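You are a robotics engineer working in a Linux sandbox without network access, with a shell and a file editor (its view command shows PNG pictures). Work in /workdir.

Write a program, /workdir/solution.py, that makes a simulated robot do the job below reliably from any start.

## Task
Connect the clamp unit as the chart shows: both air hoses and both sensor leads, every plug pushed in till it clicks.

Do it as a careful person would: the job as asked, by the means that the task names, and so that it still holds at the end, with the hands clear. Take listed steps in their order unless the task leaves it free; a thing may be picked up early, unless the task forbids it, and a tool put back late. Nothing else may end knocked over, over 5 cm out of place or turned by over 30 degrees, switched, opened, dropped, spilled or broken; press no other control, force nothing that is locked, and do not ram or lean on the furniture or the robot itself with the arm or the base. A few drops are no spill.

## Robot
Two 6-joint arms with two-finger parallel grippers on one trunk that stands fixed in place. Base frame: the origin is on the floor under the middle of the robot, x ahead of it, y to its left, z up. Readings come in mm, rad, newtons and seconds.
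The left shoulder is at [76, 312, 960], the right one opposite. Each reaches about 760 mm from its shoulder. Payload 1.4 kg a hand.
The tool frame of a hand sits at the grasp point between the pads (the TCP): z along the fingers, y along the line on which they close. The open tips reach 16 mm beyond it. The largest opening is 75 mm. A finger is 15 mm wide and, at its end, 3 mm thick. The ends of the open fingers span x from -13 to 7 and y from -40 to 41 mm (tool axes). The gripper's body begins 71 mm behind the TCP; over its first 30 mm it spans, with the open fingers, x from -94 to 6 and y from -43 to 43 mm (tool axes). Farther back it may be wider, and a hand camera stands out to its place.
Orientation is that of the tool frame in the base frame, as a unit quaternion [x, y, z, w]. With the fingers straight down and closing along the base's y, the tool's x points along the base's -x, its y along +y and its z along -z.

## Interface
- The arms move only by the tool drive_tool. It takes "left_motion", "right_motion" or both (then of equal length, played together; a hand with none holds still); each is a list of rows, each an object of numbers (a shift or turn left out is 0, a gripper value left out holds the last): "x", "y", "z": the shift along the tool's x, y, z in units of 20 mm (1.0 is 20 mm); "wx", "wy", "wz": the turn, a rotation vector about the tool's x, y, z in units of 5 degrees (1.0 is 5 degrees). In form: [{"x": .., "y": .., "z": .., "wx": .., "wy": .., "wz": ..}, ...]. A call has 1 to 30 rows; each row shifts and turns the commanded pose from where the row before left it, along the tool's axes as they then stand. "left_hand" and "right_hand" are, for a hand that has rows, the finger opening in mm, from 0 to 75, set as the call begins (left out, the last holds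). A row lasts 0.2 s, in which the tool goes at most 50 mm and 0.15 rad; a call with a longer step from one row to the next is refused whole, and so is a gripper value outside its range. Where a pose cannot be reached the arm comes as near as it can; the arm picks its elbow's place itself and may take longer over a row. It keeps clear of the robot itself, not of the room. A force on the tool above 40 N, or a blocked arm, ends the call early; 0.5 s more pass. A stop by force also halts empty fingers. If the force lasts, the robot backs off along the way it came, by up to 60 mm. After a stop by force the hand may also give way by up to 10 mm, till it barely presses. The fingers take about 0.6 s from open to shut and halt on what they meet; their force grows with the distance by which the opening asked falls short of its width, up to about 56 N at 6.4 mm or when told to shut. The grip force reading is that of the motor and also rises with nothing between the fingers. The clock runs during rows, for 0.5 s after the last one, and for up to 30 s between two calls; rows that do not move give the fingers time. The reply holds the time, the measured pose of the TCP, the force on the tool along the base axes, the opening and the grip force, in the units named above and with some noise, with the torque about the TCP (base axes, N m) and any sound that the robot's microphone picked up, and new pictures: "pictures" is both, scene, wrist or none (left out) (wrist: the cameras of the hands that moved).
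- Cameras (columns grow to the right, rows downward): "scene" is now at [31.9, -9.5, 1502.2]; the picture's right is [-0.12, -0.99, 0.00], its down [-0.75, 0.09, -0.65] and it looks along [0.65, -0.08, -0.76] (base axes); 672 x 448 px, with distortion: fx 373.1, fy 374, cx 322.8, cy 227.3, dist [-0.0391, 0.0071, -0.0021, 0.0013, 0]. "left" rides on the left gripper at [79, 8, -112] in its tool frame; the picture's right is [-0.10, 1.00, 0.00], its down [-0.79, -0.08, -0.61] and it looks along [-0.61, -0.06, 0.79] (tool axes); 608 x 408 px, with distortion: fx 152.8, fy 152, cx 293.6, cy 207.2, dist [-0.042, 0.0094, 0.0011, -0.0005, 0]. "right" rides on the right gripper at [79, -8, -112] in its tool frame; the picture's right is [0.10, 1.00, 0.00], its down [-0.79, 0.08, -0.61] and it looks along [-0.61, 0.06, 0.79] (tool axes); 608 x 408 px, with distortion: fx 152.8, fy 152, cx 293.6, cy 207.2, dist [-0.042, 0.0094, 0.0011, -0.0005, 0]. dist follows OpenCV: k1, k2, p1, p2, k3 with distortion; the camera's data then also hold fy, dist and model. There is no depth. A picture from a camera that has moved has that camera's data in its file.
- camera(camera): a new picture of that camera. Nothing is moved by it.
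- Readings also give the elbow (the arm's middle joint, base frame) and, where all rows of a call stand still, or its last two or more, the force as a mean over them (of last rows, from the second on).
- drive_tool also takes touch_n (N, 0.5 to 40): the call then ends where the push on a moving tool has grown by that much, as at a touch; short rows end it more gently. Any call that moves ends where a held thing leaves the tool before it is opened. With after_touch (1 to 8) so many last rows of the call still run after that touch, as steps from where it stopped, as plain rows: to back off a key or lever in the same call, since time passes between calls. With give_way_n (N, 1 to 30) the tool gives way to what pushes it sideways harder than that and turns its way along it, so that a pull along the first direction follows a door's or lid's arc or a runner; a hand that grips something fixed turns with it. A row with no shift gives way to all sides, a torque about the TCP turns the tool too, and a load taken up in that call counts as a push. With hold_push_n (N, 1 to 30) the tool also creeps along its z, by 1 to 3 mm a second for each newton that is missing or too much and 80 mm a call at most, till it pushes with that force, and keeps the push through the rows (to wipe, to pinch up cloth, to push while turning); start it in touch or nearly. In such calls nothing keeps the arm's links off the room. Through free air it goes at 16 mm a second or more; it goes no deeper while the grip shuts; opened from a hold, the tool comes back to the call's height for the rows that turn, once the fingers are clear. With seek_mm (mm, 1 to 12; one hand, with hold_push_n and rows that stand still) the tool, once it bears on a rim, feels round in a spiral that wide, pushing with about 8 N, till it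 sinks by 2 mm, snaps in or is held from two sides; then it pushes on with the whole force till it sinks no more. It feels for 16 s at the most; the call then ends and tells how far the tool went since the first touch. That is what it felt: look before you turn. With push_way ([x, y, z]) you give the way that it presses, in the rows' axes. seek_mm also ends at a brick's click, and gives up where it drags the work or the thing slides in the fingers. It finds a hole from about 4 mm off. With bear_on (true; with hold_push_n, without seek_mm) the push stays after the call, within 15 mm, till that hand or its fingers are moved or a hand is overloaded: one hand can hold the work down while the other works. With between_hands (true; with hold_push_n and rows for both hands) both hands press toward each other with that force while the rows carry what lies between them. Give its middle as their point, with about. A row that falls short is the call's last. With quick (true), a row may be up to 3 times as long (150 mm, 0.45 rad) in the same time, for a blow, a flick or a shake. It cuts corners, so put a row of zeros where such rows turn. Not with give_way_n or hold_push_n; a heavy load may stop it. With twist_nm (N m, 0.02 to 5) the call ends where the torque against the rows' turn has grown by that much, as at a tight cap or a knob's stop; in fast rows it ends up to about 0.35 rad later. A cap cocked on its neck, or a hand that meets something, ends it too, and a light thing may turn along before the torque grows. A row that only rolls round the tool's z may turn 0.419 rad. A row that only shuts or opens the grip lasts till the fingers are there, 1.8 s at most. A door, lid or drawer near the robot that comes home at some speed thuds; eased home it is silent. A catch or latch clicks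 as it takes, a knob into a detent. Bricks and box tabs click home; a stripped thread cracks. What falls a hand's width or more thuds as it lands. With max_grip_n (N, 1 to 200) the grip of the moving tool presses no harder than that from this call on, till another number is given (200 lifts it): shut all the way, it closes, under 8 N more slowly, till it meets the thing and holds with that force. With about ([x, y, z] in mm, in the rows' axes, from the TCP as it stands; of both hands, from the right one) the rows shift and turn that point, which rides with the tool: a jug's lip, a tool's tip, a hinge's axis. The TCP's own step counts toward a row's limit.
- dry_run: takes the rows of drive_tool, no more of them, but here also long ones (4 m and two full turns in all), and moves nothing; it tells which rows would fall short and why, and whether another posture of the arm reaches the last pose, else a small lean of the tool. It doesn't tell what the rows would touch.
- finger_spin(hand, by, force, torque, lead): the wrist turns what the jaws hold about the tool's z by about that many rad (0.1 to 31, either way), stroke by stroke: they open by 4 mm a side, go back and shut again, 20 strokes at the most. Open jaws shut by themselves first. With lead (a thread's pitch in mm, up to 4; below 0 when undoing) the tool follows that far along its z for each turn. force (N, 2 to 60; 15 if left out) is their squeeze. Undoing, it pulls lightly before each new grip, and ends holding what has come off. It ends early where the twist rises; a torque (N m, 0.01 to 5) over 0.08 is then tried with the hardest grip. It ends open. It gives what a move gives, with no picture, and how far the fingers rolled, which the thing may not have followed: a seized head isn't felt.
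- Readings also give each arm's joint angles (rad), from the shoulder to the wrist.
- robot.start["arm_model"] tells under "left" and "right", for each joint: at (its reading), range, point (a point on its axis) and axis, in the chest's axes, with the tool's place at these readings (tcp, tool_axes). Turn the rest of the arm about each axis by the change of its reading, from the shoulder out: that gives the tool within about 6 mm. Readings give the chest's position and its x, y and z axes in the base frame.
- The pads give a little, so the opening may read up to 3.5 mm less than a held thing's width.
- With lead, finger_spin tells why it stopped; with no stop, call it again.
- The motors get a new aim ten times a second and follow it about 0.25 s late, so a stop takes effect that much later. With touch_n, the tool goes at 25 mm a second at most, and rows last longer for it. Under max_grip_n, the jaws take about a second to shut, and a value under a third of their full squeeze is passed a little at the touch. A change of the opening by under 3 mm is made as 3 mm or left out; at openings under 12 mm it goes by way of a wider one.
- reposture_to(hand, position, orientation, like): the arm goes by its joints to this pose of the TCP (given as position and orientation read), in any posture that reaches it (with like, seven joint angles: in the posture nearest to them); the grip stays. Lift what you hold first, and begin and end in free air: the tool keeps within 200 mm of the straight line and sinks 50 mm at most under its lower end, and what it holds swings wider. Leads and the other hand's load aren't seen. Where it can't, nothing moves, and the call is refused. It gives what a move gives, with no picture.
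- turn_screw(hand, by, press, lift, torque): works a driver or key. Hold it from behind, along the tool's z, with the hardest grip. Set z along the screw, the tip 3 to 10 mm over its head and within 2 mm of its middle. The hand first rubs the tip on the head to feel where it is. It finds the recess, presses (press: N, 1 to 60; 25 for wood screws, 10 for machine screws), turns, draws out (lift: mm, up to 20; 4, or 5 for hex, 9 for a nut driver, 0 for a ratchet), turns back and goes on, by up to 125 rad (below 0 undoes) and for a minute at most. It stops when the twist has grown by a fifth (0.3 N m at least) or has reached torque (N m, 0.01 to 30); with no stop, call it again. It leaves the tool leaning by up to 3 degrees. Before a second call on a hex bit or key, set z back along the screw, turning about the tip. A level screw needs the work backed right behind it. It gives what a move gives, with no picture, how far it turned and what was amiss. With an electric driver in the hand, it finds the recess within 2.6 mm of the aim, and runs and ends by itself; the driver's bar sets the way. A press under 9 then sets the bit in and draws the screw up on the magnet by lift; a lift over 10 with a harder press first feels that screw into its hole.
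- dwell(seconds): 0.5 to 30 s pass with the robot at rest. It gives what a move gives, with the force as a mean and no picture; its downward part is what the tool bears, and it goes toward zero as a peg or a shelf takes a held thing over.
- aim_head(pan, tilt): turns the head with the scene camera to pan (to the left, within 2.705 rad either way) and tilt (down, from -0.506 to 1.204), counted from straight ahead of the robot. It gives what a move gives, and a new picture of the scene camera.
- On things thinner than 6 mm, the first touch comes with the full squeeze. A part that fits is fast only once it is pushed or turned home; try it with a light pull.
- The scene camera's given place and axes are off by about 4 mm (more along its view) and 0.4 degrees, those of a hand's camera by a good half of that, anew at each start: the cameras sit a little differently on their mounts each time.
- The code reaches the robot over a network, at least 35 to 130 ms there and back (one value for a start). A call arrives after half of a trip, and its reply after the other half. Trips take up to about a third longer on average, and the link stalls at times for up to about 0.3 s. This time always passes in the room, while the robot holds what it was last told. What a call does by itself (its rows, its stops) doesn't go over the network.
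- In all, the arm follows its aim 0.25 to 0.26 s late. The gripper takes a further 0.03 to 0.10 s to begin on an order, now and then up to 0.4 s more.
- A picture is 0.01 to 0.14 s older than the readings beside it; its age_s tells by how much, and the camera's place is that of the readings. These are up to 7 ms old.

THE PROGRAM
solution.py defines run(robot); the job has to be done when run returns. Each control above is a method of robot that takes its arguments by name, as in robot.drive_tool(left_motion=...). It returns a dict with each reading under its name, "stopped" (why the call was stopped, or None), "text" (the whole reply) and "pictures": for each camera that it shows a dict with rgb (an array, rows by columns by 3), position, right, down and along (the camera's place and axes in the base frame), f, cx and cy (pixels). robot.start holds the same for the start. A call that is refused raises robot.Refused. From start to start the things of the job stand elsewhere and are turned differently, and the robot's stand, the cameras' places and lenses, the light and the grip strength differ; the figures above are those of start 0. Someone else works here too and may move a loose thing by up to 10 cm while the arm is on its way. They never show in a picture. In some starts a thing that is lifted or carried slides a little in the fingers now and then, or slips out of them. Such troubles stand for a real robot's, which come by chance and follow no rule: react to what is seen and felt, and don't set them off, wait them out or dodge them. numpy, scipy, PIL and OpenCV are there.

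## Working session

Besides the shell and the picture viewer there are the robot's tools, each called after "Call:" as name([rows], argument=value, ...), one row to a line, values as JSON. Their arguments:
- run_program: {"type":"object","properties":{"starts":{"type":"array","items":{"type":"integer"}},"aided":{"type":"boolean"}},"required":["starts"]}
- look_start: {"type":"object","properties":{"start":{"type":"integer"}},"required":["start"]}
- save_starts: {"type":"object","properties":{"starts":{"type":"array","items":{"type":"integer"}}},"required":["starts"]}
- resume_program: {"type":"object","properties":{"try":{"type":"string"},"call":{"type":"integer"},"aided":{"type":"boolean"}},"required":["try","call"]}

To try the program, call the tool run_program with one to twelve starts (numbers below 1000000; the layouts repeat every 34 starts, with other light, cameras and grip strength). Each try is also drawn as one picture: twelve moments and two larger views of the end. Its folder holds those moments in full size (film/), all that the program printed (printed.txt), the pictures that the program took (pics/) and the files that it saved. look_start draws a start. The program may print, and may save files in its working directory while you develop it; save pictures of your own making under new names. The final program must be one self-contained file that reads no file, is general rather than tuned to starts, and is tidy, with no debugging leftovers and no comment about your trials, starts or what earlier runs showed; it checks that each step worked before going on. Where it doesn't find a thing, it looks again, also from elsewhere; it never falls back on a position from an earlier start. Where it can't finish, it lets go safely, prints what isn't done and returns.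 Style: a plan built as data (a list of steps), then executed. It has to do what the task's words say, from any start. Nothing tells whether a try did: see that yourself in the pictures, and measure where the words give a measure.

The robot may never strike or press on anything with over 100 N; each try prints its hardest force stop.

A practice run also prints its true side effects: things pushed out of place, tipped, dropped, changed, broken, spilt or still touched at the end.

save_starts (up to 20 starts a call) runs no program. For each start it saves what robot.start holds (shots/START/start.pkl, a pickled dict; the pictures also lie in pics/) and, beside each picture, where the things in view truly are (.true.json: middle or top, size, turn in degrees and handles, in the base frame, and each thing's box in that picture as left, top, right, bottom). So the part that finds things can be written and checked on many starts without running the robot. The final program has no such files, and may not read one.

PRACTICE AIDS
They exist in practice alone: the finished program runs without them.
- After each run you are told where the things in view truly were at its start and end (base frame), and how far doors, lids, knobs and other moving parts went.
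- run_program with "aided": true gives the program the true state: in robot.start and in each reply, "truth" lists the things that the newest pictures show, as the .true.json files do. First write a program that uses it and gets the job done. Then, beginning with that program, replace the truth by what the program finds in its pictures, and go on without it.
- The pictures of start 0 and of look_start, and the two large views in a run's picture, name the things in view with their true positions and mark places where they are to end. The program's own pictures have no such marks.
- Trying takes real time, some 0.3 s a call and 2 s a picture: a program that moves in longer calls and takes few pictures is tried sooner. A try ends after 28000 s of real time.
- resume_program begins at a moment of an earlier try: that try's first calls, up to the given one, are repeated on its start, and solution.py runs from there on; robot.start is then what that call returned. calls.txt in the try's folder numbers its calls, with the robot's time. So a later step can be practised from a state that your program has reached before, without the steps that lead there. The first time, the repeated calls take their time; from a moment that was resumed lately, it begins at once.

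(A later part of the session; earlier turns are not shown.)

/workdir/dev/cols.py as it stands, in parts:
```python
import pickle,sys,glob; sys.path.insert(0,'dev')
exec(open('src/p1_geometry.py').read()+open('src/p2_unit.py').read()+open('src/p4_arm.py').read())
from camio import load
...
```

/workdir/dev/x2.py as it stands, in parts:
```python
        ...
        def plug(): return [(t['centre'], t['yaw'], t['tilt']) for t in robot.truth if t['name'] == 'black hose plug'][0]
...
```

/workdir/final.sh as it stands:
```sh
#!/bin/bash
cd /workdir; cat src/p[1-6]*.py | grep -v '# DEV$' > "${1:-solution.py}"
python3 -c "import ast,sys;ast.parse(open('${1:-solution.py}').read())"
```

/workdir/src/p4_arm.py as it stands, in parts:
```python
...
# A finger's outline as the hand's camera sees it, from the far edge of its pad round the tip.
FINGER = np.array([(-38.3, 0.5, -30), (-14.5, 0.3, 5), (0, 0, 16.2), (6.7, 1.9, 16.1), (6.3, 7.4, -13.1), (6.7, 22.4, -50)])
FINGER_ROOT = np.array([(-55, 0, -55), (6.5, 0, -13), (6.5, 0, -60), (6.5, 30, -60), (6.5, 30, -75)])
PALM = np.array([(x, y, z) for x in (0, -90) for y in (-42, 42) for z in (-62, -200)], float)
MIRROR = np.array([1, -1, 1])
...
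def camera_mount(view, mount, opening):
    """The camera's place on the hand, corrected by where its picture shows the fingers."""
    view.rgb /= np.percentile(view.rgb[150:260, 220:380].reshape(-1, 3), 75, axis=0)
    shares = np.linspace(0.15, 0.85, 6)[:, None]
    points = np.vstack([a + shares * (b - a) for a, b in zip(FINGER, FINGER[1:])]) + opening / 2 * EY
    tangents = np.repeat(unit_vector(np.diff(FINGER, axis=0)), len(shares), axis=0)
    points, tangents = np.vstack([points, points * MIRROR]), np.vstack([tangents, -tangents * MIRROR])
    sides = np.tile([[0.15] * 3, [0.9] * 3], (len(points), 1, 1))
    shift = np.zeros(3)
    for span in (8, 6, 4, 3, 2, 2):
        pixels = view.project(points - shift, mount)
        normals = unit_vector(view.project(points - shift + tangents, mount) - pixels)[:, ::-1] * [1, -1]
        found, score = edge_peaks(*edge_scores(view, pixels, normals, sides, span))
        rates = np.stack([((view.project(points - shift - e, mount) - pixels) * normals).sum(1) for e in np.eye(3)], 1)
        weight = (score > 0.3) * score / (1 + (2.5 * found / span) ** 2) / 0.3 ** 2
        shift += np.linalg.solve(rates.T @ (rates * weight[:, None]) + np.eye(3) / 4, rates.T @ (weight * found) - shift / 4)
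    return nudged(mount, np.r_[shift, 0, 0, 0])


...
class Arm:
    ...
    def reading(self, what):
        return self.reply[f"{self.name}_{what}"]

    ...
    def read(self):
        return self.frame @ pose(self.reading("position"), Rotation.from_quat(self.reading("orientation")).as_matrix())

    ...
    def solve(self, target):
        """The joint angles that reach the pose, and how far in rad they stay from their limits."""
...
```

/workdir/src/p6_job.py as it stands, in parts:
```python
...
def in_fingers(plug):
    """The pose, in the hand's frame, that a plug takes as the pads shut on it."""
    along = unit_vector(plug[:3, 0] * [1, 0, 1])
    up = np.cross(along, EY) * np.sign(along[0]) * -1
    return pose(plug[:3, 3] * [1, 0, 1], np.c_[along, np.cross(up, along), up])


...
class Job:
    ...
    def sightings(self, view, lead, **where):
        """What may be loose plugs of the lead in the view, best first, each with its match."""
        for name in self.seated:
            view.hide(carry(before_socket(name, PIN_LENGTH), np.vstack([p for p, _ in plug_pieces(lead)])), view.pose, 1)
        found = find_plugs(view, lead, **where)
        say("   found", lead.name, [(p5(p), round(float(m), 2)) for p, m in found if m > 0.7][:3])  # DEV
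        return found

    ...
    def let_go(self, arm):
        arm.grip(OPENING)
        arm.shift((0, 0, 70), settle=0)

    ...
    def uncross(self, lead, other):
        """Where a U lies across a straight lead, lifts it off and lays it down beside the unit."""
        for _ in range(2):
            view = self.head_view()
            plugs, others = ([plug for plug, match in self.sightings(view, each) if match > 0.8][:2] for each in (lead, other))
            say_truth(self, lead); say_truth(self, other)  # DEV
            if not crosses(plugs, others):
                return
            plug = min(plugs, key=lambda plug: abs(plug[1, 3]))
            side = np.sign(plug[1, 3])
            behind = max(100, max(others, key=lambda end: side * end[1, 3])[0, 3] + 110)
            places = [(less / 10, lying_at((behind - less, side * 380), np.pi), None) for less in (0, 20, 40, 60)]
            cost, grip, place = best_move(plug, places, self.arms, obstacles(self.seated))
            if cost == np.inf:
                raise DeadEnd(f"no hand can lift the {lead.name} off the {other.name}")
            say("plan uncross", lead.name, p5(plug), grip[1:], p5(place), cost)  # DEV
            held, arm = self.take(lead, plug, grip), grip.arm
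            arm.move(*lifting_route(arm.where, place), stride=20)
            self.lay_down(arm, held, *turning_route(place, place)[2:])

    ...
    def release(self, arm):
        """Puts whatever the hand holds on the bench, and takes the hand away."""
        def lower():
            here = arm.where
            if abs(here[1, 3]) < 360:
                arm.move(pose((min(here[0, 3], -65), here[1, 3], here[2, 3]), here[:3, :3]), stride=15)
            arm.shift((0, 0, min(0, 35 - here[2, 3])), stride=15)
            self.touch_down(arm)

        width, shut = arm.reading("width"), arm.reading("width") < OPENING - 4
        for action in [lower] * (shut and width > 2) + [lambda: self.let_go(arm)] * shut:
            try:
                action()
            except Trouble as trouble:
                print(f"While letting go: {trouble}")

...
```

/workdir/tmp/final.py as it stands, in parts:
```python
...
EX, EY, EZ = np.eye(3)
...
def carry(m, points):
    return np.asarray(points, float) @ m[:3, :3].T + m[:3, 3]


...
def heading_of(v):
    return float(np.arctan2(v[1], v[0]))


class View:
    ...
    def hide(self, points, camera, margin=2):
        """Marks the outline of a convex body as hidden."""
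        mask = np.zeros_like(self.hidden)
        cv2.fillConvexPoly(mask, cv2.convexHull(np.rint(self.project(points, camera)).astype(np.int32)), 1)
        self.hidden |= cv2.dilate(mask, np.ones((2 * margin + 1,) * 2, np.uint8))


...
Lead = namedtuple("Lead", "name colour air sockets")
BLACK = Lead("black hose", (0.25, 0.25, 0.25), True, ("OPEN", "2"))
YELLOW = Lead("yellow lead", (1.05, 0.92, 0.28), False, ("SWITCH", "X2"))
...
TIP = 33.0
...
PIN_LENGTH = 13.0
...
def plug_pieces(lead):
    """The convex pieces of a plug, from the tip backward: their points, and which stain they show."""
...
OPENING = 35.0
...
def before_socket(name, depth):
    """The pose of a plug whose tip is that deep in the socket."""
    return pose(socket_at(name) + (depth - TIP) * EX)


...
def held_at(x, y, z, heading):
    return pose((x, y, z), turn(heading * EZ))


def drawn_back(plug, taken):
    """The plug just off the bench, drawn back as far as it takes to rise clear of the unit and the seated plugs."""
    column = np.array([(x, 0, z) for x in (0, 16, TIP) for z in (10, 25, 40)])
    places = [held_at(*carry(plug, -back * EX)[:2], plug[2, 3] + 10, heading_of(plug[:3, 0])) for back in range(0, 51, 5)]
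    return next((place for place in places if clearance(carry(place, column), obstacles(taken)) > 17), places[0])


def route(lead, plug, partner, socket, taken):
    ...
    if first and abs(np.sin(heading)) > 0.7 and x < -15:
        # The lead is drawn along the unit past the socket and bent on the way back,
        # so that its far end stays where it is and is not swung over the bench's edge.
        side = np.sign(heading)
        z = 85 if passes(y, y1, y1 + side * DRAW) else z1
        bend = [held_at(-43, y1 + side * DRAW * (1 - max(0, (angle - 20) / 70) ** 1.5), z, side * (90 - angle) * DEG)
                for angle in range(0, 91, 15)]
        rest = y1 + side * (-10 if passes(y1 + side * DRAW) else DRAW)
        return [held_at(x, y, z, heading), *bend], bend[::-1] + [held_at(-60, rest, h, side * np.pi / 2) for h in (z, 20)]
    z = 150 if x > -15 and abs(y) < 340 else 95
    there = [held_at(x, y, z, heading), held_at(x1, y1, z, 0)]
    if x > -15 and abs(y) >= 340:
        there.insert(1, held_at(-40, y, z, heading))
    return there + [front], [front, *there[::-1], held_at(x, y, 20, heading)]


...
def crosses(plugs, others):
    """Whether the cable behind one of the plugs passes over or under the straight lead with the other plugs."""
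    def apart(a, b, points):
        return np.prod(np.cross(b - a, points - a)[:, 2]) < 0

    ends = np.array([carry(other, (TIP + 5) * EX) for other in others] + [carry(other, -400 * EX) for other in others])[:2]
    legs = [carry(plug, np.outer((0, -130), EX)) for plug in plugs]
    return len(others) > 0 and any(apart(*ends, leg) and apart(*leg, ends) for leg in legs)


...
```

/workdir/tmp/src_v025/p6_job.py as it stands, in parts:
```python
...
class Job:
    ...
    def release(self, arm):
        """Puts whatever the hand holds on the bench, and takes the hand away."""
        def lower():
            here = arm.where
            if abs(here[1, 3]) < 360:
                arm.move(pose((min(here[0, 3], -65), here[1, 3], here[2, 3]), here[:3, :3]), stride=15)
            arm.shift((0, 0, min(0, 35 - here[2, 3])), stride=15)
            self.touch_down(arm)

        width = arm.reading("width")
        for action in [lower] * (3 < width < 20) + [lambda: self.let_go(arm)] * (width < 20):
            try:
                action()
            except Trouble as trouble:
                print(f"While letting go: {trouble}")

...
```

```bash
cd /workdir && python3 - <<'EOF'
def sub(f,a,b):
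    s=open(f).read(); assert s.count(a)==1,(f,a,s.count(a)); open(f,'w').write(s.replace(a,b))
sub('src/p4_arm.py','''FINGER = np.array([(-38.3, 0.5, -30), (-14.5, 0.3, 5), (0, 0, 16.2), (6.7, 1.9, 16.1), (6.3, 7.4, -13.1), (6.7, 22.4, -50)])
''','''FINGER = np.array([(-38.3, 0.5, -30), (-14.5, 0.3, 5), (0, 0, 16.2),
                   (6.7, 1.9, 16.1), (6.3, 7.4, -13.1), (6.7, 22.4, -50)])
''')
sub('src/p4_arm.py','''        shift += np.linalg.solve(rates.T @ (rates * weight[:, None]) + np.eye(3) / 4, rates.T @ (weight * found) - shift / 4)
''','''        information = rates.T @ (rates * weight[:, None]) + np.eye(3) / 4
        shift += np.linalg.solve(information, rates.T @ (weight * found) - shift / 4)
''')
sub('src/p5_plan.py','''    places = [held_at(*carry(plug, -back * EX)[:2], plug[2, 3] + 10, heading_of(plug[:3, 0])) for back in range(0, 51, 5)]
''','''    height, heading = plug[2, 3] + 10, heading_of(plug[:3, 0])
    places = [held_at(*carry(plug, -back * EX)[:2], height, heading) for back in range(0, 51, 5)]
''')
sub('src/p5_plan.py','''        return [held_at(x, y, z, heading), *bend], bend[::-1] + [held_at(-60, rest, h, side * np.pi / 2) for h in (z, 20)]
''','''        back = bend[::-1] + [held_at(-60, rest, height, side * np.pi / 2) for height in (z, 20)]
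        return [held_at(x, y, z, heading), *bend], back
''')
sub('src/p5_plan.py','''    ends = np.array([carry(other, (TIP + 5) * EX) for other in others] + [carry(other, -400 * EX) for other in others])[:2]
''','''    ends = np.array([carry(other, along * EX) for along in (TIP + 5, -400) for other in others])[:2]
''')
sub('src/p6_job.py','''        for name in self.seated:
            view.hide(carry(before_socket(name, PIN_LENGTH), np.vstack([p for p, _ in plug_pieces(lead)])), view.pose, 1)
''','''        outline = np.vstack([points for points, _ in plug_pieces(lead)])
        for name in self.seated:
            view.hide(carry(before_socket(name, PIN_LENGTH), outline), view.pose, 1)
''')
sub('src/p6_job.py','''            plugs, others = ([plug for plug, match in self.sightings(view, each) if match > 0.8][:2] for each in (lead, other))
''','''            plugs, others = ([plug for plug, match in self.sightings(view, each) if match > 0.8][:2]
                             for each in (lead, other))
''')
sub('src/p3_plugs.py','''BLACK = Lead("black hose"''','''# Each lead with the two sockets that the chart gives it.
BLACK = Lead("black hose"''')
sub('src/p6_job.py','''        width, shut = arm.reading("width"), arm.reading("width") < OPENING - 4
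        for action in [lower] * (shut and width > 2) + [lambda: self.let_go(arm)] * shut:
            try:
''','''        width = arm.reading("width")
        if width >= OPENING - 4:
            return
        for action in [lower] * (width > 2) + [lambda: self.let_go(arm)]:
            try:
''')
sub('src/p6_job.py','''    up = np.cross(along, EY) * np.sign(along[0]) * -1
''','''    up = -np.sign(along[0]) * np.cross(along, EY)
''')
EOF
./final.sh tmp/final.py; awk 'length>120{print FNR": "length}' tmp/final.py; grep -n '#' tmp/final.py | cut -c1-170; sed -n '/^class Job/,$p' tmp/final.py | tail -125
```

```text
18:# ---------------------------------------------------------------- geometry
132:# ---------------------------------------------------------------- the clamp unit
133:# Its frame: x into the sockets from the plate's front edge, y to the left from the plate's
134:# middle, z up from the bench. Colours are in per cent of the bench's colour.
137:PARTS = [  # x, y and z ranges; the colour of the front; the colour of the top
156:AIR_PORT = (3.95, (24, 24, 24), (66, 53, 30))  # the hole's radius and colour, the ring's colour
365:# ---------------------------------------------------------------- the plugs
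366:# A plug's frame: x toward its tip, the origin in the middle of its coloured body.
369:# Each lead with the two sockets that the chart gives it.
378:BENCH = (-184, 330, -605, 605)  # the x and y ranges of its top
379:FARTHEST = 250  # the x beyond which no plug can be reached
381:LYING = np.array([10, 10, 0.8, 2 * DEG, 20 * DEG])  # doubt in a plug's x, y, z, pitch and heading
494:    for length in (20, 35, 50):  # another lead may lie across it at one of these
506:        lift = 20 * np.sin(max(0, step[3])) * EZ  # with its tail raised, it rests on its collar
533:            sight = unit_vector((seen - view.pose)[:3, 3] * [1, 1, 0])  # so low a view tells little of the distance
549:    probes = np.array([(x, y, 0, 1 / 12) for x in (7, 2, -3, -8) for y in (-4.5, 0, 4.5)]  # x, y, stain, weight
580:# ---------------------------------------------------------------- the arms
583:JOINTS = [0, 1, 3, 4, 5, 6]  # of the seven readings, those that move
586:ELBOW_BEND = 0.45  # the least
587:STIFFNESS = np.array([180, 270, 275, 13.3, 13.9, 12]) * 1000  # of the joints, N mm per rad
588:FLEX = 0.2  # mm that the hand gives for each newton, unseen by the readings
589:# A finger's outline as the hand's camera sees it, from the far edge of its pad round the tip.
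691:        self.missed = []  # where a grip has failed, and which
843:        aimed = self.solve(self.command)[0]  # under load the joints' aims lie far from their readings
873:# ---------------------------------------------------------------- choosing grips and places
878:FINGER_HEEL = np.array([5.5, 0.0, 16.0])  # what meets the bench first
880:                 (-40, -45, 18), (-50, -52, 22), (-60, -62, 26), (-72, -94, 26)]  # z, the least x, the thickness
882:LOOP_DEPTH = 170.0  # how far the bend of a lead that lies in a U is behind its plugs
886:LEANS = {False: (28, 35, 42), True: (14, 21, 28, 35, 42)}  # degrees, forward and backward; the first is the best
887:DRAW = 80.0  # how much shorter a straight lead gets from side to side as one end is bent to its socket
888:SPAN = 285.0  # how far to the side of that socket its other plug then lies
981:        # With the left plug in the left socket, its partner comes down clear of the other leads.
1018:        # The lead is drawn along the unit past the socket and bent on the way back,
1019:        # so that its far end stays where it is and is not swung over the bench's edge.
1066:            # A soft lead is not turned as a whole: its partner must be left behind, on the far side.
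1069:    if abs(plug[0, 3]) > 60:  # it may first be fetched, unturned, to where there is reach and room
1131:# ---------------------------------------------------------------- the job
1137:# The steps of a push: N, and degrees of pitch and yaw. A plug that does not click may be cocked, so it is rocked.
1168:        self.seated = {}  # the lead in each socket that is done
1169:        self.turned = []  # a lead for each time that it was turned round
1170:        self.mirages = []  # a lead and a place for each time that a close look did not find its plug there
1172:    # -------- looking
1258:    # -------- taking a plug
1297:            if view.anchored and sunk < -4.5:  # a finger stands on a cable
1359:    # -------- plugging in
            return carry(nudged(arm.read, error), tip) - socket_at(socket) + FLEX * min(arm.force[0], 0) * EX

        arm.clicked = False
        for _ in range(13):
            miss = gap(nudged(arm.read, error), goal) * 0.6
            miss[1:3] = 0.6 * (offset - tip_place()[1:]) - np.cross(miss[3:], arm.read[:3, :3] @ tip)[1:]
            miss[0] = 1.0 if -6 < tip_place()[0] < 0 and norm(offset - tip_place()[1:]) > 1 else 2.0
            arm.shift(miss, stride=4, settle=2)
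            if tip_place()[0] > 2 or (arm.force[0] < -4 and tip_place()[0] > -4):
                break
        depths = []
        for force, pitch, yaw in PUSHES:
            rotation = turn(np.array([0, -pitch, yaw]) * DEG) @ straight
            arm.press(force, tip, rotation)
            depths.append(tip_place()[0])
            on_rim = arm.force[0] < -11 and depths[-1] < min(-arm.force[0] / 3 - 1, depths[0] + 3.5)
            if arm.clicked or on_rim or depths[-1] > 22 or norm(tip_place()[1:] - offset) > 9:
                break
        for force in [f for f in (12, 4, 0) if f < force]:
            arm.press(force, tip, rotation)
        return arm.clicked

    def plug_in(self, lead, plug, grip, partner, socket):
        arm = grip.arm
        held = self.take(lead, plug, grip)
        there, back = route(lead, arm.where @ held, partner, socket, self.seated)
        self.bring(arm, held, *there, stride=20, picture=True)
        arm.look()
        for offset in AIM_OFFSETS:
            if self.push_in(arm, held, socket, np.array(offset, float)):
                self.seated[socket] = lead
                self.let_go(arm)
                return
            arm.shift((-14, 0, 0), stride=4)
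        self.lay_down(arm, held, *back)
        raise Trouble(f"the plug did not click into socket {socket}")

    def release(self, arm):
        """Puts whatever the hand holds on the bench, and takes the hand away."""
        def lower():
            here = arm.where
            if abs(here[1, 3]) < 360:
                arm.move(pose((min(here[0, 3], -65), here[1, 3], here[2, 3]), here[:3, :3]), stride=15)
            arm.shift((0, 0, min(0, 35 - here[2, 3])), stride=15)
            self.touch_down(arm)

        width = arm.reading("width")
        if width >= OPENING - 4:
            return
        for action in [lower] * (width > 2) + [lambda: self.let_go(arm)]:
            try:
                action()
            except Trouble as trouble:
                print(f"While letting go: {trouble}")

    def connect_end(self, lead):
        """Takes one loose plug of the lead to its socket; a plug that points the wrong way is turned first."""
        free = [name for name in lead.sockets if name not in self.seated]
        plugs = self.loose_plugs(lead, len(free))
        if not plugs:
            raise DeadEnd(f"no loose plug of the {lead.name} is in view")
        pairs = list(zip(plugs, plugs[::-1] if len(plugs) == 2 else [None]))
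        boxes, options = obstacles(self.seated), []
        for plug, partner in pairs:
            for socket in free:
                cost, grip = best_grip(plug, socket, self.arms, boxes)
                if len(free) == 2:
                    cost += socket_cost(lead, plug, partner, socket, self.seated)
                options.append((cost, self.plug_in, plug, grip, partner, socket))
        effort = TURNING_COST * (1 + self.turned.count(lead))
        if cheapest(options)[0] > effort:
            for plug, partner in pairs:
                cost, grip, place = best_turn(lead, plug, partner, self.arms, self.seated)
                options.append((effort + cost, self.turn_round, plug, grip, place))
        cost, action, *arguments = cheapest(options)
        if cost == np.inf or self.turned.count(lead) > ATTEMPTS:
            raise DeadEnd(f"no hand can take a plug of the {lead.name}")
        action(lead, *arguments)

    def connect(self, lead):
        while any(name not in self.seated for name in lead.sockets):
            self.connect_end(lead)

    def check_seats(self):
        """Looks whether every plug that clicked is still in its socket."""
        view = self.head_view()
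        for name, lead in list(self.seated.items()):
            if seat_share(view, lead, name) < 0.4:
                print(f"{lead.name}: the plug has left socket {name}")
                del self.seated[name]

    def attempt(self, action, *arguments):
        """Takes one step of the plan; where it goes wrong, lets go and begins it anew."""
        for _ in range(ATTEMPTS):
            try:
                return action(self, *arguments)
            except Trouble as trouble:
                print(f"In the step {action.__name__}: {trouble}")
                for arm in self.arms:
                    self.release(arm)
                if isinstance(trouble, DeadEnd):
                    return


LEADS = (BLACK, YELLOW, BLUE, GREEN)
PLAN = [
    (Job.find_unit,),
    (Job.learn_arms,),
    (Job.uncross, BLUE, BLACK),
    (Job.uncross, GREEN, YELLOW),
    *[(Job.connect, lead) for lead in LEADS],
    (Job.check_seats,),
    *[(Job.connect, lead) for lead in LEADS],
    (Job.check_seats,),
]


def run(robot):
    job = Job(robot)
    for step in PLAN:
        job.attempt(*step)
        if job.unit is None:
            break
    missing = [f"{lead.name} to {name}" for lead in LEADS for name in lead.sockets if name not in job.seated]
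    print("Not done: " + ", ".join(missing) if missing else "All eight plugs clicked and are in their sockets.")
```

```bash
cd /workdir && ./final.sh && cp solution.py tmp/final_v036.py && cp -r src tmp/src_v036 && grep -c 'DEV\|say(\|truth\|open(' solution.py; md5sum solution.py; ls runs | sed 's/.*start//' | sort -n | uniq | tail -5
```

```text
0
e78619e684c6e6972b9b68e3cf264a9d  solution.py
248
250
251
253
255
```

Call:
run_program(starts=[306,307,312,317,320,322,324,325,326,327,328,329])

```text
start 306: the program ran to its end; ended at 592 s after 340 calls; force stops 0; side effects: none; picture: runs/036_start306/film.png
truly, at the start (base frame, mm): blue air hose middle [661.0, 522.0, 744.0]; blue hose plug middle [559.0, 510.0, 747.0], turned -62.0 degrees; blue hose plug middle [594.0, 443.0, 747.0], turned -62.0 degrees; black air hose middle [417.0, 140.0, 744.0]; black hose plug middle [457.0, 325.0, 747.0], turned -12.0 degrees; black hose plug middle [376.0, -45.0, 747.0], turned -12.0 degrees; yellow sensor lead middle [405.0, -240.0, 744.0]; yellow sensor plug middle [421.0, -51.0, 747.0], turned -5.0 degrees; yellow sensor plug middle [388.0, -429.0, 747.0], turned -5.0 degrees; green sensor lead middle [590.0, -352.0, 744.0]; green sensor plug middle [487.0, -370.0, 747.0], turned -58.0 degrees; green sensor plug middle [528.0, -434.0, 747.0], turned -58.0 degrees
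truly, at the end (base frame, mm): blue air hose middle [404.0, 202.0, 781.0]; blue hose plug middle [500.0, 155.0, 790.0], turned 89.0 degrees; blue hose plug middle [500.0, 245.0, 790.0], turned 89.0 degrees; black air hose middle [410.0, 187.0, 782.0]; black hose plug middle [500.0, 294.0, 790.0], turned -89.0 degrees; black hose plug middle [499.0, 80.0, 790.0], turned 90.0 degrees; yellow sensor lead middle [413.0, -99.0, 778.0]; yellow sensor plug middle [499.0, 10.0, 790.0], turned -89.0 degrees; yellow sensor plug middle [499.0, -210.0, 790.0], turned -90.0 degrees; green sensor lead middle [412.0, -169.0, 779.0]; green sensor plug middle [499.0, -255.0, 790.0], turned 90.0 degrees; green sensor plug middle [499.0, -85.0, 790.0], turned 90.0 degrees
All eight plugs clicked and are in their sockets.

start 307: the program ran to its end; ended at 585 s after 323 calls; force stops 0; side effects: none; picture: runs/036_start307/film.png
truly, at the start (base frame, mm): blue air hose middle [582.0, 369.0, 744.0]; blue hose plug middle [484.0, 402.0, 747.0], turned -87.0 degrees; blue hose plug middle [488.0, 326.0, 747.0], turned -87.0 degrees; black air hose middle [325.0, 124.0, 744.0]; black hose plug middle [328.0, 313.0, 747.0], turned -1.0 degrees; black hose plug middle [321.0, -66.0, 747.0], turned -1.0 degrees; yellow sensor lead middle [387.0, -251.0, 744.0]; yellow sensor plug middle [415.0, -63.0, 747.0], turned -8.0 degrees; yellow sensor plug middle [360.0, -438.0, 747.0], turned -8.0 degrees; green sensor lead middle [671.0, -474.0, 744.0]; green sensor plug middle [569.0, -454.0, 747.0], turned -79.0 degrees; green sensor plug middle [583.0, -529.0, 747.0], turned -79.0 degrees
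truly, at the end (base frame, mm): blue air hose middle [354.0, 101.0, 781.0]; blue hose plug middle [450.0, 55.0, 790.0], turned 90.0 degrees; blue hose plug middle [449.0, 145.0, 790.0], turned 90.0 degrees; black air hose middle [360.0, 87.0, 782.0]; black hose plug middle [450.0, 195.0, 790.0], turned -89.0 degrees; black hose plug middle [449.0, -20.0, 790.0], turned 90.0 degrees; yellow sensor lead middle [363.0, -199.0, 776.0]; yellow sensor plug middle [449.0, -90.0, 790.0], turned -90.0 degrees; yellow sensor plug middle [449.0, -310.0, 790.0], turned -91.0 degrees; green sensor lead middle [362.0, -269.0, 778.0]; green sensor plug middle [449.0, -355.0, 790.0], turned 89.0 degrees; green sensor plug middle [449.0, -185.0, 790.0], turned 90.0 degrees
All eight plugs clicked and are in their sockets.

start 312: the program ran to its end; ended at 557 s after 315 calls; force stops 0; side effects: none; picture: runs/036_start312/film.png
truly, at the start (base frame, mm): blue air hose middle [624.0, 335.0, 744.0]; blue hose plug middle [521.0, 350.0, 747.0], turned -77.0 degrees; blue hose plug middle [538.0, 276.0, 747.0], turned -77.0 degrees; black air hose middle [464.0, 138.0, 744.0]; black hose plug middle [456.0, 327.0, 747.0], turned 3.0 degrees; black hose plug middle [473.0, -52.0, 747.0], turned 3.0 degrees; yellow sensor lead middle [406.0, -369.0, 744.0]; yellow sensor plug middle [407.0, -180.0, 747.0], turned 0.0 degrees; yellow sensor plug middle [406.0, -559.0, 747.0], turned 0.0 degrees; green sensor lead middle [629.0, -519.0, 744.0]; green sensor plug middle [527.0, -502.0, 747.0], turned -78.0 degrees; green sensor plug middle [542.0, -576.0, 747.0], turned -78.0 degrees
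truly, at the end (base frame, mm): blue air hose middle [404.0, 51.0, 780.0]; blue hose plug middle [499.0, 5.0, 790.0], turned 90.0 degrees; blue hose plug middle [500.0, 95.0, 790.0], turned 90.0 degrees; black air hose middle [410.0, 38.0, 781.0]; black hose plug middle [499.0, 145.0, 790.0], turned -89.0 degrees; black hose plug middle [499.0, -70.0, 790.0], turned 91.0 degrees; yellow sensor lead middle [413.0, -249.0, 778.0]; yellow sensor plug middle [499.0, -140.0, 790.0], turned -89.0 degrees; yellow sensor plug middle [499.0, -360.0, 790.0], turned -90.0 degrees; green sensor lead middle [411.0, -320.0, 780.0]; green sensor plug middle [499.0, -405.0, 790.0], turned 90.0 degrees; green sensor plug middle [499.0, -235.0, 790.0], turned 90.0 degrees
All eight plugs clicked and are in their sockets.

start 317: the program ran to its end; ended at 554 s after 320 calls; force stops 0; side effects: none; picture: runs/036_start317/film.png
truly, at the start (base frame, mm): blue air hose middle [610.0, 503.0, 744.0]; blue hose plug middle [512.0, 536.0, 747.0], turned -87.0 degrees; blue hose plug middle [516.0, 460.0, 747.0], turned -87.0 degrees; black air hose middle [399.0, 291.0, 744.0]; black hose plug middle [381.0, 480.0, 747.0], turned 5.0 degrees; black hose plug middle [416.0, 103.0, 747.0], turned 5.0 degrees; yellow sensor lead middle [326.0, -68.0, 744.0]; yellow sensor plug middle [333.0, 121.0, 747.0], turned -2.0 degrees; yellow sensor plug middle [319.0, -257.0, 747.0], turned -2.0 degrees; green sensor lead middle [663.0, -331.0, 744.0]; green sensor plug middle [559.0, -325.0, 747.0], turned -72.0 degrees; green sensor plug middle [583.0, -397.0, 747.0], turned -72.0 degrees
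truly, at the end (base frame, mm): blue air hose middle [354.0, 251.0, 781.0]; blue hose plug middle [450.0, 205.0, 790.0], turned 90.0 degrees; blue hose plug middle [450.0, 295.0, 790.0], turned 90.0 degrees; black air hose middle [360.0, 238.0, 782.0]; black hose plug middle [450.0, 345.0, 790.0], turned -89.0 degrees; black hose plug middle [449.0, 130.0, 790.0], turned 90.0 degrees; yellow sensor lead middle [363.0, -50.0, 776.0]; yellow sensor plug middle [449.0, 60.0, 790.0], turned -88.0 degrees; yellow sensor plug middle [449.0, -160.0, 790.0], turned 90.0 degrees; green sensor lead middle [362.0, -120.0, 778.0]; green sensor plug middle [449.0, -205.0, 790.0], turned 90.0 degrees; green sensor plug middle [449.0, -35.0, 790.0], turned 90.0 degrees
All eight plugs clicked and are in their sockets.

start 320: the program ran to its end; ended at 560 s after 309 calls; force stops 0; side effects: none; picture: runs/036_start320/film.png
truly, at the start (base frame, mm): blue air hose middle [610.0, 406.0, 744.0]; blue hose plug middle [546.0, 482.0, 747.0], turned -115.0 degrees; blue hose plug middle [504.0, 421.0, 747.0], turned -118.0 degrees; black air hose middle [423.0, 180.0, 744.0]; black hose plug middle [404.0, 369.0, 747.0], turned 6.0 degrees; black hose plug middle [442.0, -8.0, 747.0], turned 6.0 degrees; yellow sensor lead middle [377.0, -125.0, 744.0]; yellow sensor plug middle [378.0, 64.0, 747.0], turned 0.0 degrees; yellow sensor plug middle [376.0, -315.0, 747.0], turned 0.0 degrees; green sensor lead middle [580.0, -343.0, 744.0]; green sensor plug middle [473.0, -332.0, 747.0], turned -68.0 degrees; green sensor plug middle [501.0, -403.0, 747.0], turned -69.0 degrees
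truly, at the end (base frame, mm): blue air hose middle [404.0, 201.0, 781.0]; blue hose plug middle [500.0, 155.0, 790.0], turned 90.0 degrees; blue hose plug middle [500.0, 245.0, 790.0], turned 90.0 degrees; black air hose middle [411.0, 187.0, 782.0]; black hose plug middle [500.0, 295.0, 790.0], turned -89.0 degrees; black hose plug middle [499.0, 80.0, 790.0], turned 90.0 degrees; yellow sensor lead middle [413.0, -100.0, 778.0]; yellow sensor plug middle [499.0, 10.0, 790.0], turned -89.0 degrees; yellow sensor plug middle [499.0, -210.0, 790.0], turned 90.0 degrees; green sensor lead middle [412.0, -165.0, 780.0]; green sensor plug middle [499.0, -255.0, 790.0], turned 90.0 degrees; green sensor plug middle [499.0, -85.0, 790.0], turned 90.0 degrees
All eight plugs clicked and are in their sockets.

start 322: the program ran to its end; ended at 568 s after 321 calls; force stops 0; side effects: none; picture: runs/036_start322/film.png
truly, at the start (base frame, mm): blue air hose middle [532.0, 237.0, 744.0]; blue hose plug middle [455.0, 299.0, 747.0], turned -113.0 degrees; blue hose plug middle [425.0, 230.0, 747.0], turned -113.0 degrees; black air hose middle [354.0, 47.0, 744.0]; black hose plug middle [314.0, 232.0, 747.0], turned 12.0 degrees; black hose plug middle [394.0, -138.0, 747.0], turned 12.0 degrees; yellow sensor lead middle [323.0, -283.0, 744.0]; yellow sensor plug middle [332.0, -94.0, 747.0], turned -3.0 degrees; yellow sensor plug middle [314.0, -472.0, 747.0], turned -3.0 degrees; green sensor lead middle [483.0, -576.0, 744.0]; green sensor plug middle [409.0, -504.0, 747.0], turned -113.0 degrees; green sensor plug middle [379.0, -574.0, 747.0], turned -113.0 degrees
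truly, at the end (base frame, mm): blue air hose middle [355.0, 42.0, 780.0]; blue hose plug middle [449.0, 5.0, 790.0], turned 89.0 degrees; blue hose plug middle [450.0, 95.0, 790.0], turned 90.0 degrees; black air hose middle [361.0, 38.0, 781.0]; black hose plug middle [449.0, 145.0, 790.0], turned -89.0 degrees; black hose plug middle [449.0, -70.0, 790.0], turned 90.0 degrees; yellow sensor lead middle [363.0, -250.0, 776.0]; yellow sensor plug middle [449.0, -140.0, 790.0], turned -89.0 degrees; yellow sensor plug middle [449.0, -360.0, 790.0], turned 90.0 degrees; green sensor lead middle [361.0, -320.0, 780.0]; green sensor plug middle [449.0, -405.0, 790.0], turned 90.0 degrees; green sensor plug middle [449.0, -235.0, 790.0], turned 90.0 degrees
All eight plugs clicked and are in their sockets.

start 324: the program ran to its end; ended at 555 s after 309 calls; force stops 0; side effects: none; picture: runs/036_start324/film.png
truly, at the start (base frame, mm): blue air hose middle [551.0, 404.0, 744.0]; blue hose plug middle [472.0, 465.0, 747.0], turned -103.0 degrees; blue hose plug middle [445.0, 394.0, 747.0], turned -105.0 degrees; black air hose middle [405.0, 324.0, 744.0]; black hose plug middle [385.0, 512.0, 747.0], turned 6.0 degrees; black hose plug middle [424.0, 135.0, 747.0], turned 6.0 degrees; yellow sensor lead middle [333.0, -188.0, 744.0]; yellow sensor plug middle [327.0, 1.0, 747.0], turned 2.0 degrees; yellow sensor plug middle [340.0, -377.0, 747.0], turned 2.0 degrees; green sensor lead middle [589.0, -406.0, 744.0]; green sensor plug middle [490.0, -373.0, 747.0], turned -87.0 degrees; green sensor plug middle [494.0, -449.0, 747.0], turned -87.0 degrees
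truly, at the end (base frame, mm): blue air hose middle [354.0, 202.0, 781.0]; blue hose plug middle [449.0, 155.0, 790.0], turned 90.0 degrees; blue hose plug middle [449.0, 245.0, 790.0], turned 90.0 degrees; black air hose middle [360.0, 187.0, 782.0]; black hose plug middle [449.0, 295.0, 790.0], turned -89.0 degrees; black hose plug middle [449.0, 80.0, 790.0], turned 89.0 degrees; yellow sensor lead middle [363.0, -99.0, 778.0]; yellow sensor plug middle [449.0, 10.0, 790.0], turned -88.0 degrees; yellow sensor plug middle [449.0, -210.0, 790.0], turned -90.0 degrees; green sensor lead middle [362.0, -170.0, 779.0]; green sensor plug middle [449.0, -255.0, 790.0], turned 90.0 degrees; green sensor plug middle [449.0, -85.0, 790.0], turned 90.0 degrees
All eight plugs clicked and are in their sockets.

start 325: the program ran to its end; ended at 587 s after 328 calls; force stops 0; side effects: none; picture: runs/036_start325/film.png
truly, at the start (base frame, mm): blue air hose middle [596.0, 353.0, 744.0]; blue hose plug middle [505.0, 402.0, 747.0], turned -97.0 degrees; blue hose plug middle [496.0, 326.0, 747.0], turned -97.0 degrees; black air hose middle [422.0, 164.0, 744.0]; black hose plug middle [428.0, 354.0, 747.0], turned -2.0 degrees; black hose plug middle [415.0, -25.0, 747.0], turned -2.0 degrees; yellow sensor lead middle [392.0, -331.0, 744.0]; yellow sensor plug middle [401.0, -142.0, 747.0], turned -3.0 degrees; yellow sensor plug middle [382.0, -520.0, 747.0], turned -3.0 degrees; green sensor lead middle [539.0, -463.0, 744.0]; green sensor plug middle [438.0, -436.0, 747.0], turned -84.0 degrees; green sensor plug middle [446.0, -511.0, 747.0], turned -84.0 degrees
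truly, at the end (base frame, mm): blue air hose middle [354.0, 101.0, 781.0]; blue hose plug middle [449.0, 55.0, 790.0], turned 90.0 degrees; blue hose plug middle [450.0, 145.0, 790.0], turned 90.0 degrees; black air hose middle [360.0, 87.0, 782.0]; black hose plug middle [449.0, 194.0, 790.0], turned -89.0 degrees; black hose plug middle [449.0, -20.0, 790.0], turned 90.0 degrees; yellow sensor lead middle [363.0, -199.0, 777.0]; yellow sensor plug middle [449.0, -90.0, 790.0], turned -89.0 degrees; yellow sensor plug middle [449.0, -310.0, 790.0], turned -89.0 degrees; green sensor lead middle [361.0, -270.0, 779.0]; green sensor plug middle [449.0, -355.0, 790.0], turned 90.0 degrees; green sensor plug middle [449.0, -185.0, 790.0], turned 90.0 degrees
All eight plugs clicked and are in their sockets.

start 326: the program ran to its end; ended at 590 s after 339 calls; force stops 0; side effects: none; picture: runs/036_start326/film.png
truly, at the start (base frame, mm): blue air hose middle [544.0, 356.0, 744.0]; blue hose plug middle [441.0, 350.0, 747.0], turned -65.0 degrees; blue hose plug middle [472.0, 281.0, 747.0], turned -65.0 degrees; black air hose middle [357.0, 128.0, 744.0]; black hose plug middle [341.0, 317.0, 747.0], turned 5.0 degrees; black hose plug middle [373.0, -61.0, 747.0], turned 5.0 degrees; yellow sensor lead middle [369.0, -251.0, 744.0]; yellow sensor plug middle [418.0, -68.0, 747.0], turned -15.0 degrees; yellow sensor plug middle [319.0, -434.0, 747.0], turned -15.0 degrees; green sensor lead middle [614.0, -573.0, 744.0]; green sensor plug middle [547.0, -494.0, 747.0], turned -118.0 degrees; green sensor plug middle [511.0, -561.0, 747.0], turned -118.0 degrees
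truly, at the end (base frame, mm): blue air hose middle [354.0, 101.0, 781.0]; blue hose plug middle [449.0, 55.0, 790.0], turned 90.0 degrees; blue hose plug middle [449.0, 145.0, 790.0], turned 90.0 degrees; black air hose middle [360.0, 88.0, 782.0]; black hose plug middle [450.0, 195.0, 790.0], turned -89.0 degrees; black hose plug middle [449.0, -20.0, 790.0], turned 90.0 degrees; yellow sensor lead middle [363.0, -200.0, 778.0]; yellow sensor plug middle [449.0, -90.0, 790.0], turned -89.0 degrees; yellow sensor plug middle [449.0, -310.0, 790.0], turned 90.0 degrees; green sensor lead middle [361.0, -270.0, 779.0]; green sensor plug middle [449.0, -355.0, 790.0], turned 90.0 degrees; green sensor plug middle [449.0, -185.0, 790.0], turned 90.0 degrees
All eight plugs clicked and are in their sockets.

start 327: the program ran to its end; ended at 556 s after 318 calls; force stops 0; side effects: none; picture: runs/036_start327/film.png
truly, at the start (base frame, mm): blue air hose middle [538.0, 346.0, 744.0]; blue hose plug middle [448.0, 397.0, 747.0], turned -98.0 degrees; blue hose plug middle [437.0, 322.0, 747.0], turned -98.0 degrees; black air hose middle [336.0, 152.0, 744.0]; black hose plug middle [312.0, 340.0, 747.0], turned 7.0 degrees; black hose plug middle [360.0, -36.0, 747.0], turned 7.0 degrees; yellow sensor lead middle [336.0, -348.0, 744.0]; yellow sensor plug middle [345.0, -159.0, 747.0], turned -3.0 degrees; yellow sensor plug middle [327.0, -538.0, 747.0], turned -3.0 degrees; green sensor lead middle [539.0, -483.0, 744.0]; green sensor plug middle [450.0, -428.0, 747.0], turned -101.0 degrees; green sensor plug middle [436.0, -503.0, 747.0], turned -101.0 degrees
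truly, at the end (base frame, mm): blue air hose middle [354.0, 102.0, 781.0]; blue hose plug middle [449.0, 55.0, 790.0], turned 90.0 degrees; blue hose plug middle [449.0, 145.0, 790.0], turned 90.0 degrees; black air hose middle [360.0, 88.0, 782.0]; black hose plug middle [450.0, 195.0, 790.0], turned -89.0 degrees; black hose plug middle [449.0, -20.0, 790.0], turned 89.0 degrees; yellow sensor lead middle [363.0, -199.0, 776.0]; yellow sensor plug middle [449.0, -90.0, 790.0], turned -88.0 degrees; yellow sensor plug middle [449.0, -310.0, 790.0], turned -94.0 degrees; green sensor lead middle [362.0, -270.0, 778.0]; green sensor plug middle [449.0, -355.0, 790.0], turned 90.0 degrees; green sensor plug middle [449.0, -185.0, 790.0], turned 90.0 degrees
All eight plugs clicked and are in their sockets.

start 328: the program ran to its end; ended at 529 s after 295 calls; force stops 0; side effects: none; picture: runs/036_start328/film.png
truly, at the start (base frame, mm): blue air hose middle [536.0, 321.0, 744.0]; blue hose plug middle [448.0, 375.0, 747.0], turned -100.0 degrees; blue hose plug middle [434.0, 301.0, 747.0], turned -100.0 degrees; black air hose middle [326.0, 111.0, 744.0]; black hose plug middle [330.0, 300.0, 747.0], turned -1.0 degrees; black hose plug middle [322.0, -79.0, 747.0], turned -1.0 degrees; yellow sensor lead middle [370.0, -228.0, 744.0]; yellow sensor plug middle [418.0, -44.0, 747.0], turned -15.0 degrees; yellow sensor plug middle [322.0, -411.0, 747.0], turned -15.0 degrees; green sensor lead middle [525.0, -467.0, 744.0]; green sensor plug middle [424.0, -495.0, 747.0], turned -54.0 degrees; green sensor plug middle [469.0, -556.0, 747.0], turned -54.0 degrees; connection chart middle [707.0, -142.0, 903.0], turned -84.0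 degrees
truly, at the end (base frame, mm): blue air hose middle [354.0, 102.0, 780.0]; blue hose plug middle [449.0, 55.0, 790.0], turned 90.0 degrees; blue hose plug middle [449.0, 145.0, 790.0], turned 89.0 degrees; black air hose middle [360.0, 88.0, 781.0]; black hose plug middle [450.0, 195.0, 790.0], turned -89.0 degrees; black hose plug middle [449.0, -20.0, 790.0], turned 91.0 degrees; yellow sensor lead middle [363.0, -199.0, 777.0]; yellow sensor plug middle [449.0, -90.0, 790.0], turned -89.0 degrees; yellow sensor plug middle [449.0, -310.0, 790.0], turned -91.0 degrees; green sensor lead middle [362.0, -269.0, 778.0]; green sensor plug middle [449.0, -355.0, 790.0], turned 89.0 degrees; green sensor plug middle [449.0, -185.0, 790.0], turned 90.0 degrees
All eight plugs clicked and are in their sockets.

start 329: the program ran to its end; ended at 596 s after 341 calls; force stops 0; side effects: none; picture: runs/036_start329/film.png
truly, at the start (base frame, mm): blue air hose middle [525.0, 321.0, 744.0]; blue hose plug middle [427.0, 354.0, 747.0], turned -87.0 degrees; blue hose plug middle [431.0, 278.0, 747.0], turned -87.0 degrees; black air hose middle [367.0, 143.0, 744.0]; black hose plug middle [319.0, 326.0, 747.0], turned 15.0 degrees; black hose plug middle [415.0, -41.0, 747.0], turned 15.0 degrees; yellow sensor lead middle [399.0, -391.0, 744.0]; yellow sensor plug middle [421.0, -203.0, 747.0], turned -7.0 degrees; yellow sensor plug middle [377.0, -579.0, 747.0], turned -7.0 degrees; green sensor lead middle [551.0, -572.0, 744.0]; green sensor plug middle [459.0, -525.0, 747.0], turned -96.0 degrees; green sensor plug middle [451.0, -600.0, 747.0], turned -96.0 degrees; connection chart middle [690.0, -251.0, 903.0], turned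 -90.0 degrees
truly, at the end (base frame, mm): blue air hose middle [354.0, 51.0, 781.0]; blue hose plug middle [449.0, 5.0, 790.0], turned 90.0 degrees; blue hose plug middle [449.0, 95.0, 790.0], turned 90.0 degrees; black air hose middle [360.0, 38.0, 782.0]; black hose plug middle [450.0, 145.0, 790.0], turned -89.0 degrees; black hose plug middle [449.0, -70.0, 790.0], turned 88.0 degrees; yellow sensor lead middle [363.0, -249.0, 776.0]; yellow sensor plug middle [449.0, -140.0, 790.0], turned -89.0 degrees; yellow sensor plug middle [449.0, -360.0, 790.0], turned -90.0 degrees; green sensor lead middle [361.0, -320.0, 779.0]; green sensor plug middle [449.0, -405.0, 790.0], turned 89.0 degrees; green sensor plug middle [449.0, -235.0, 790.0], turned 90.0 degrees
All eight plugs clicked and are in their sockets.
```

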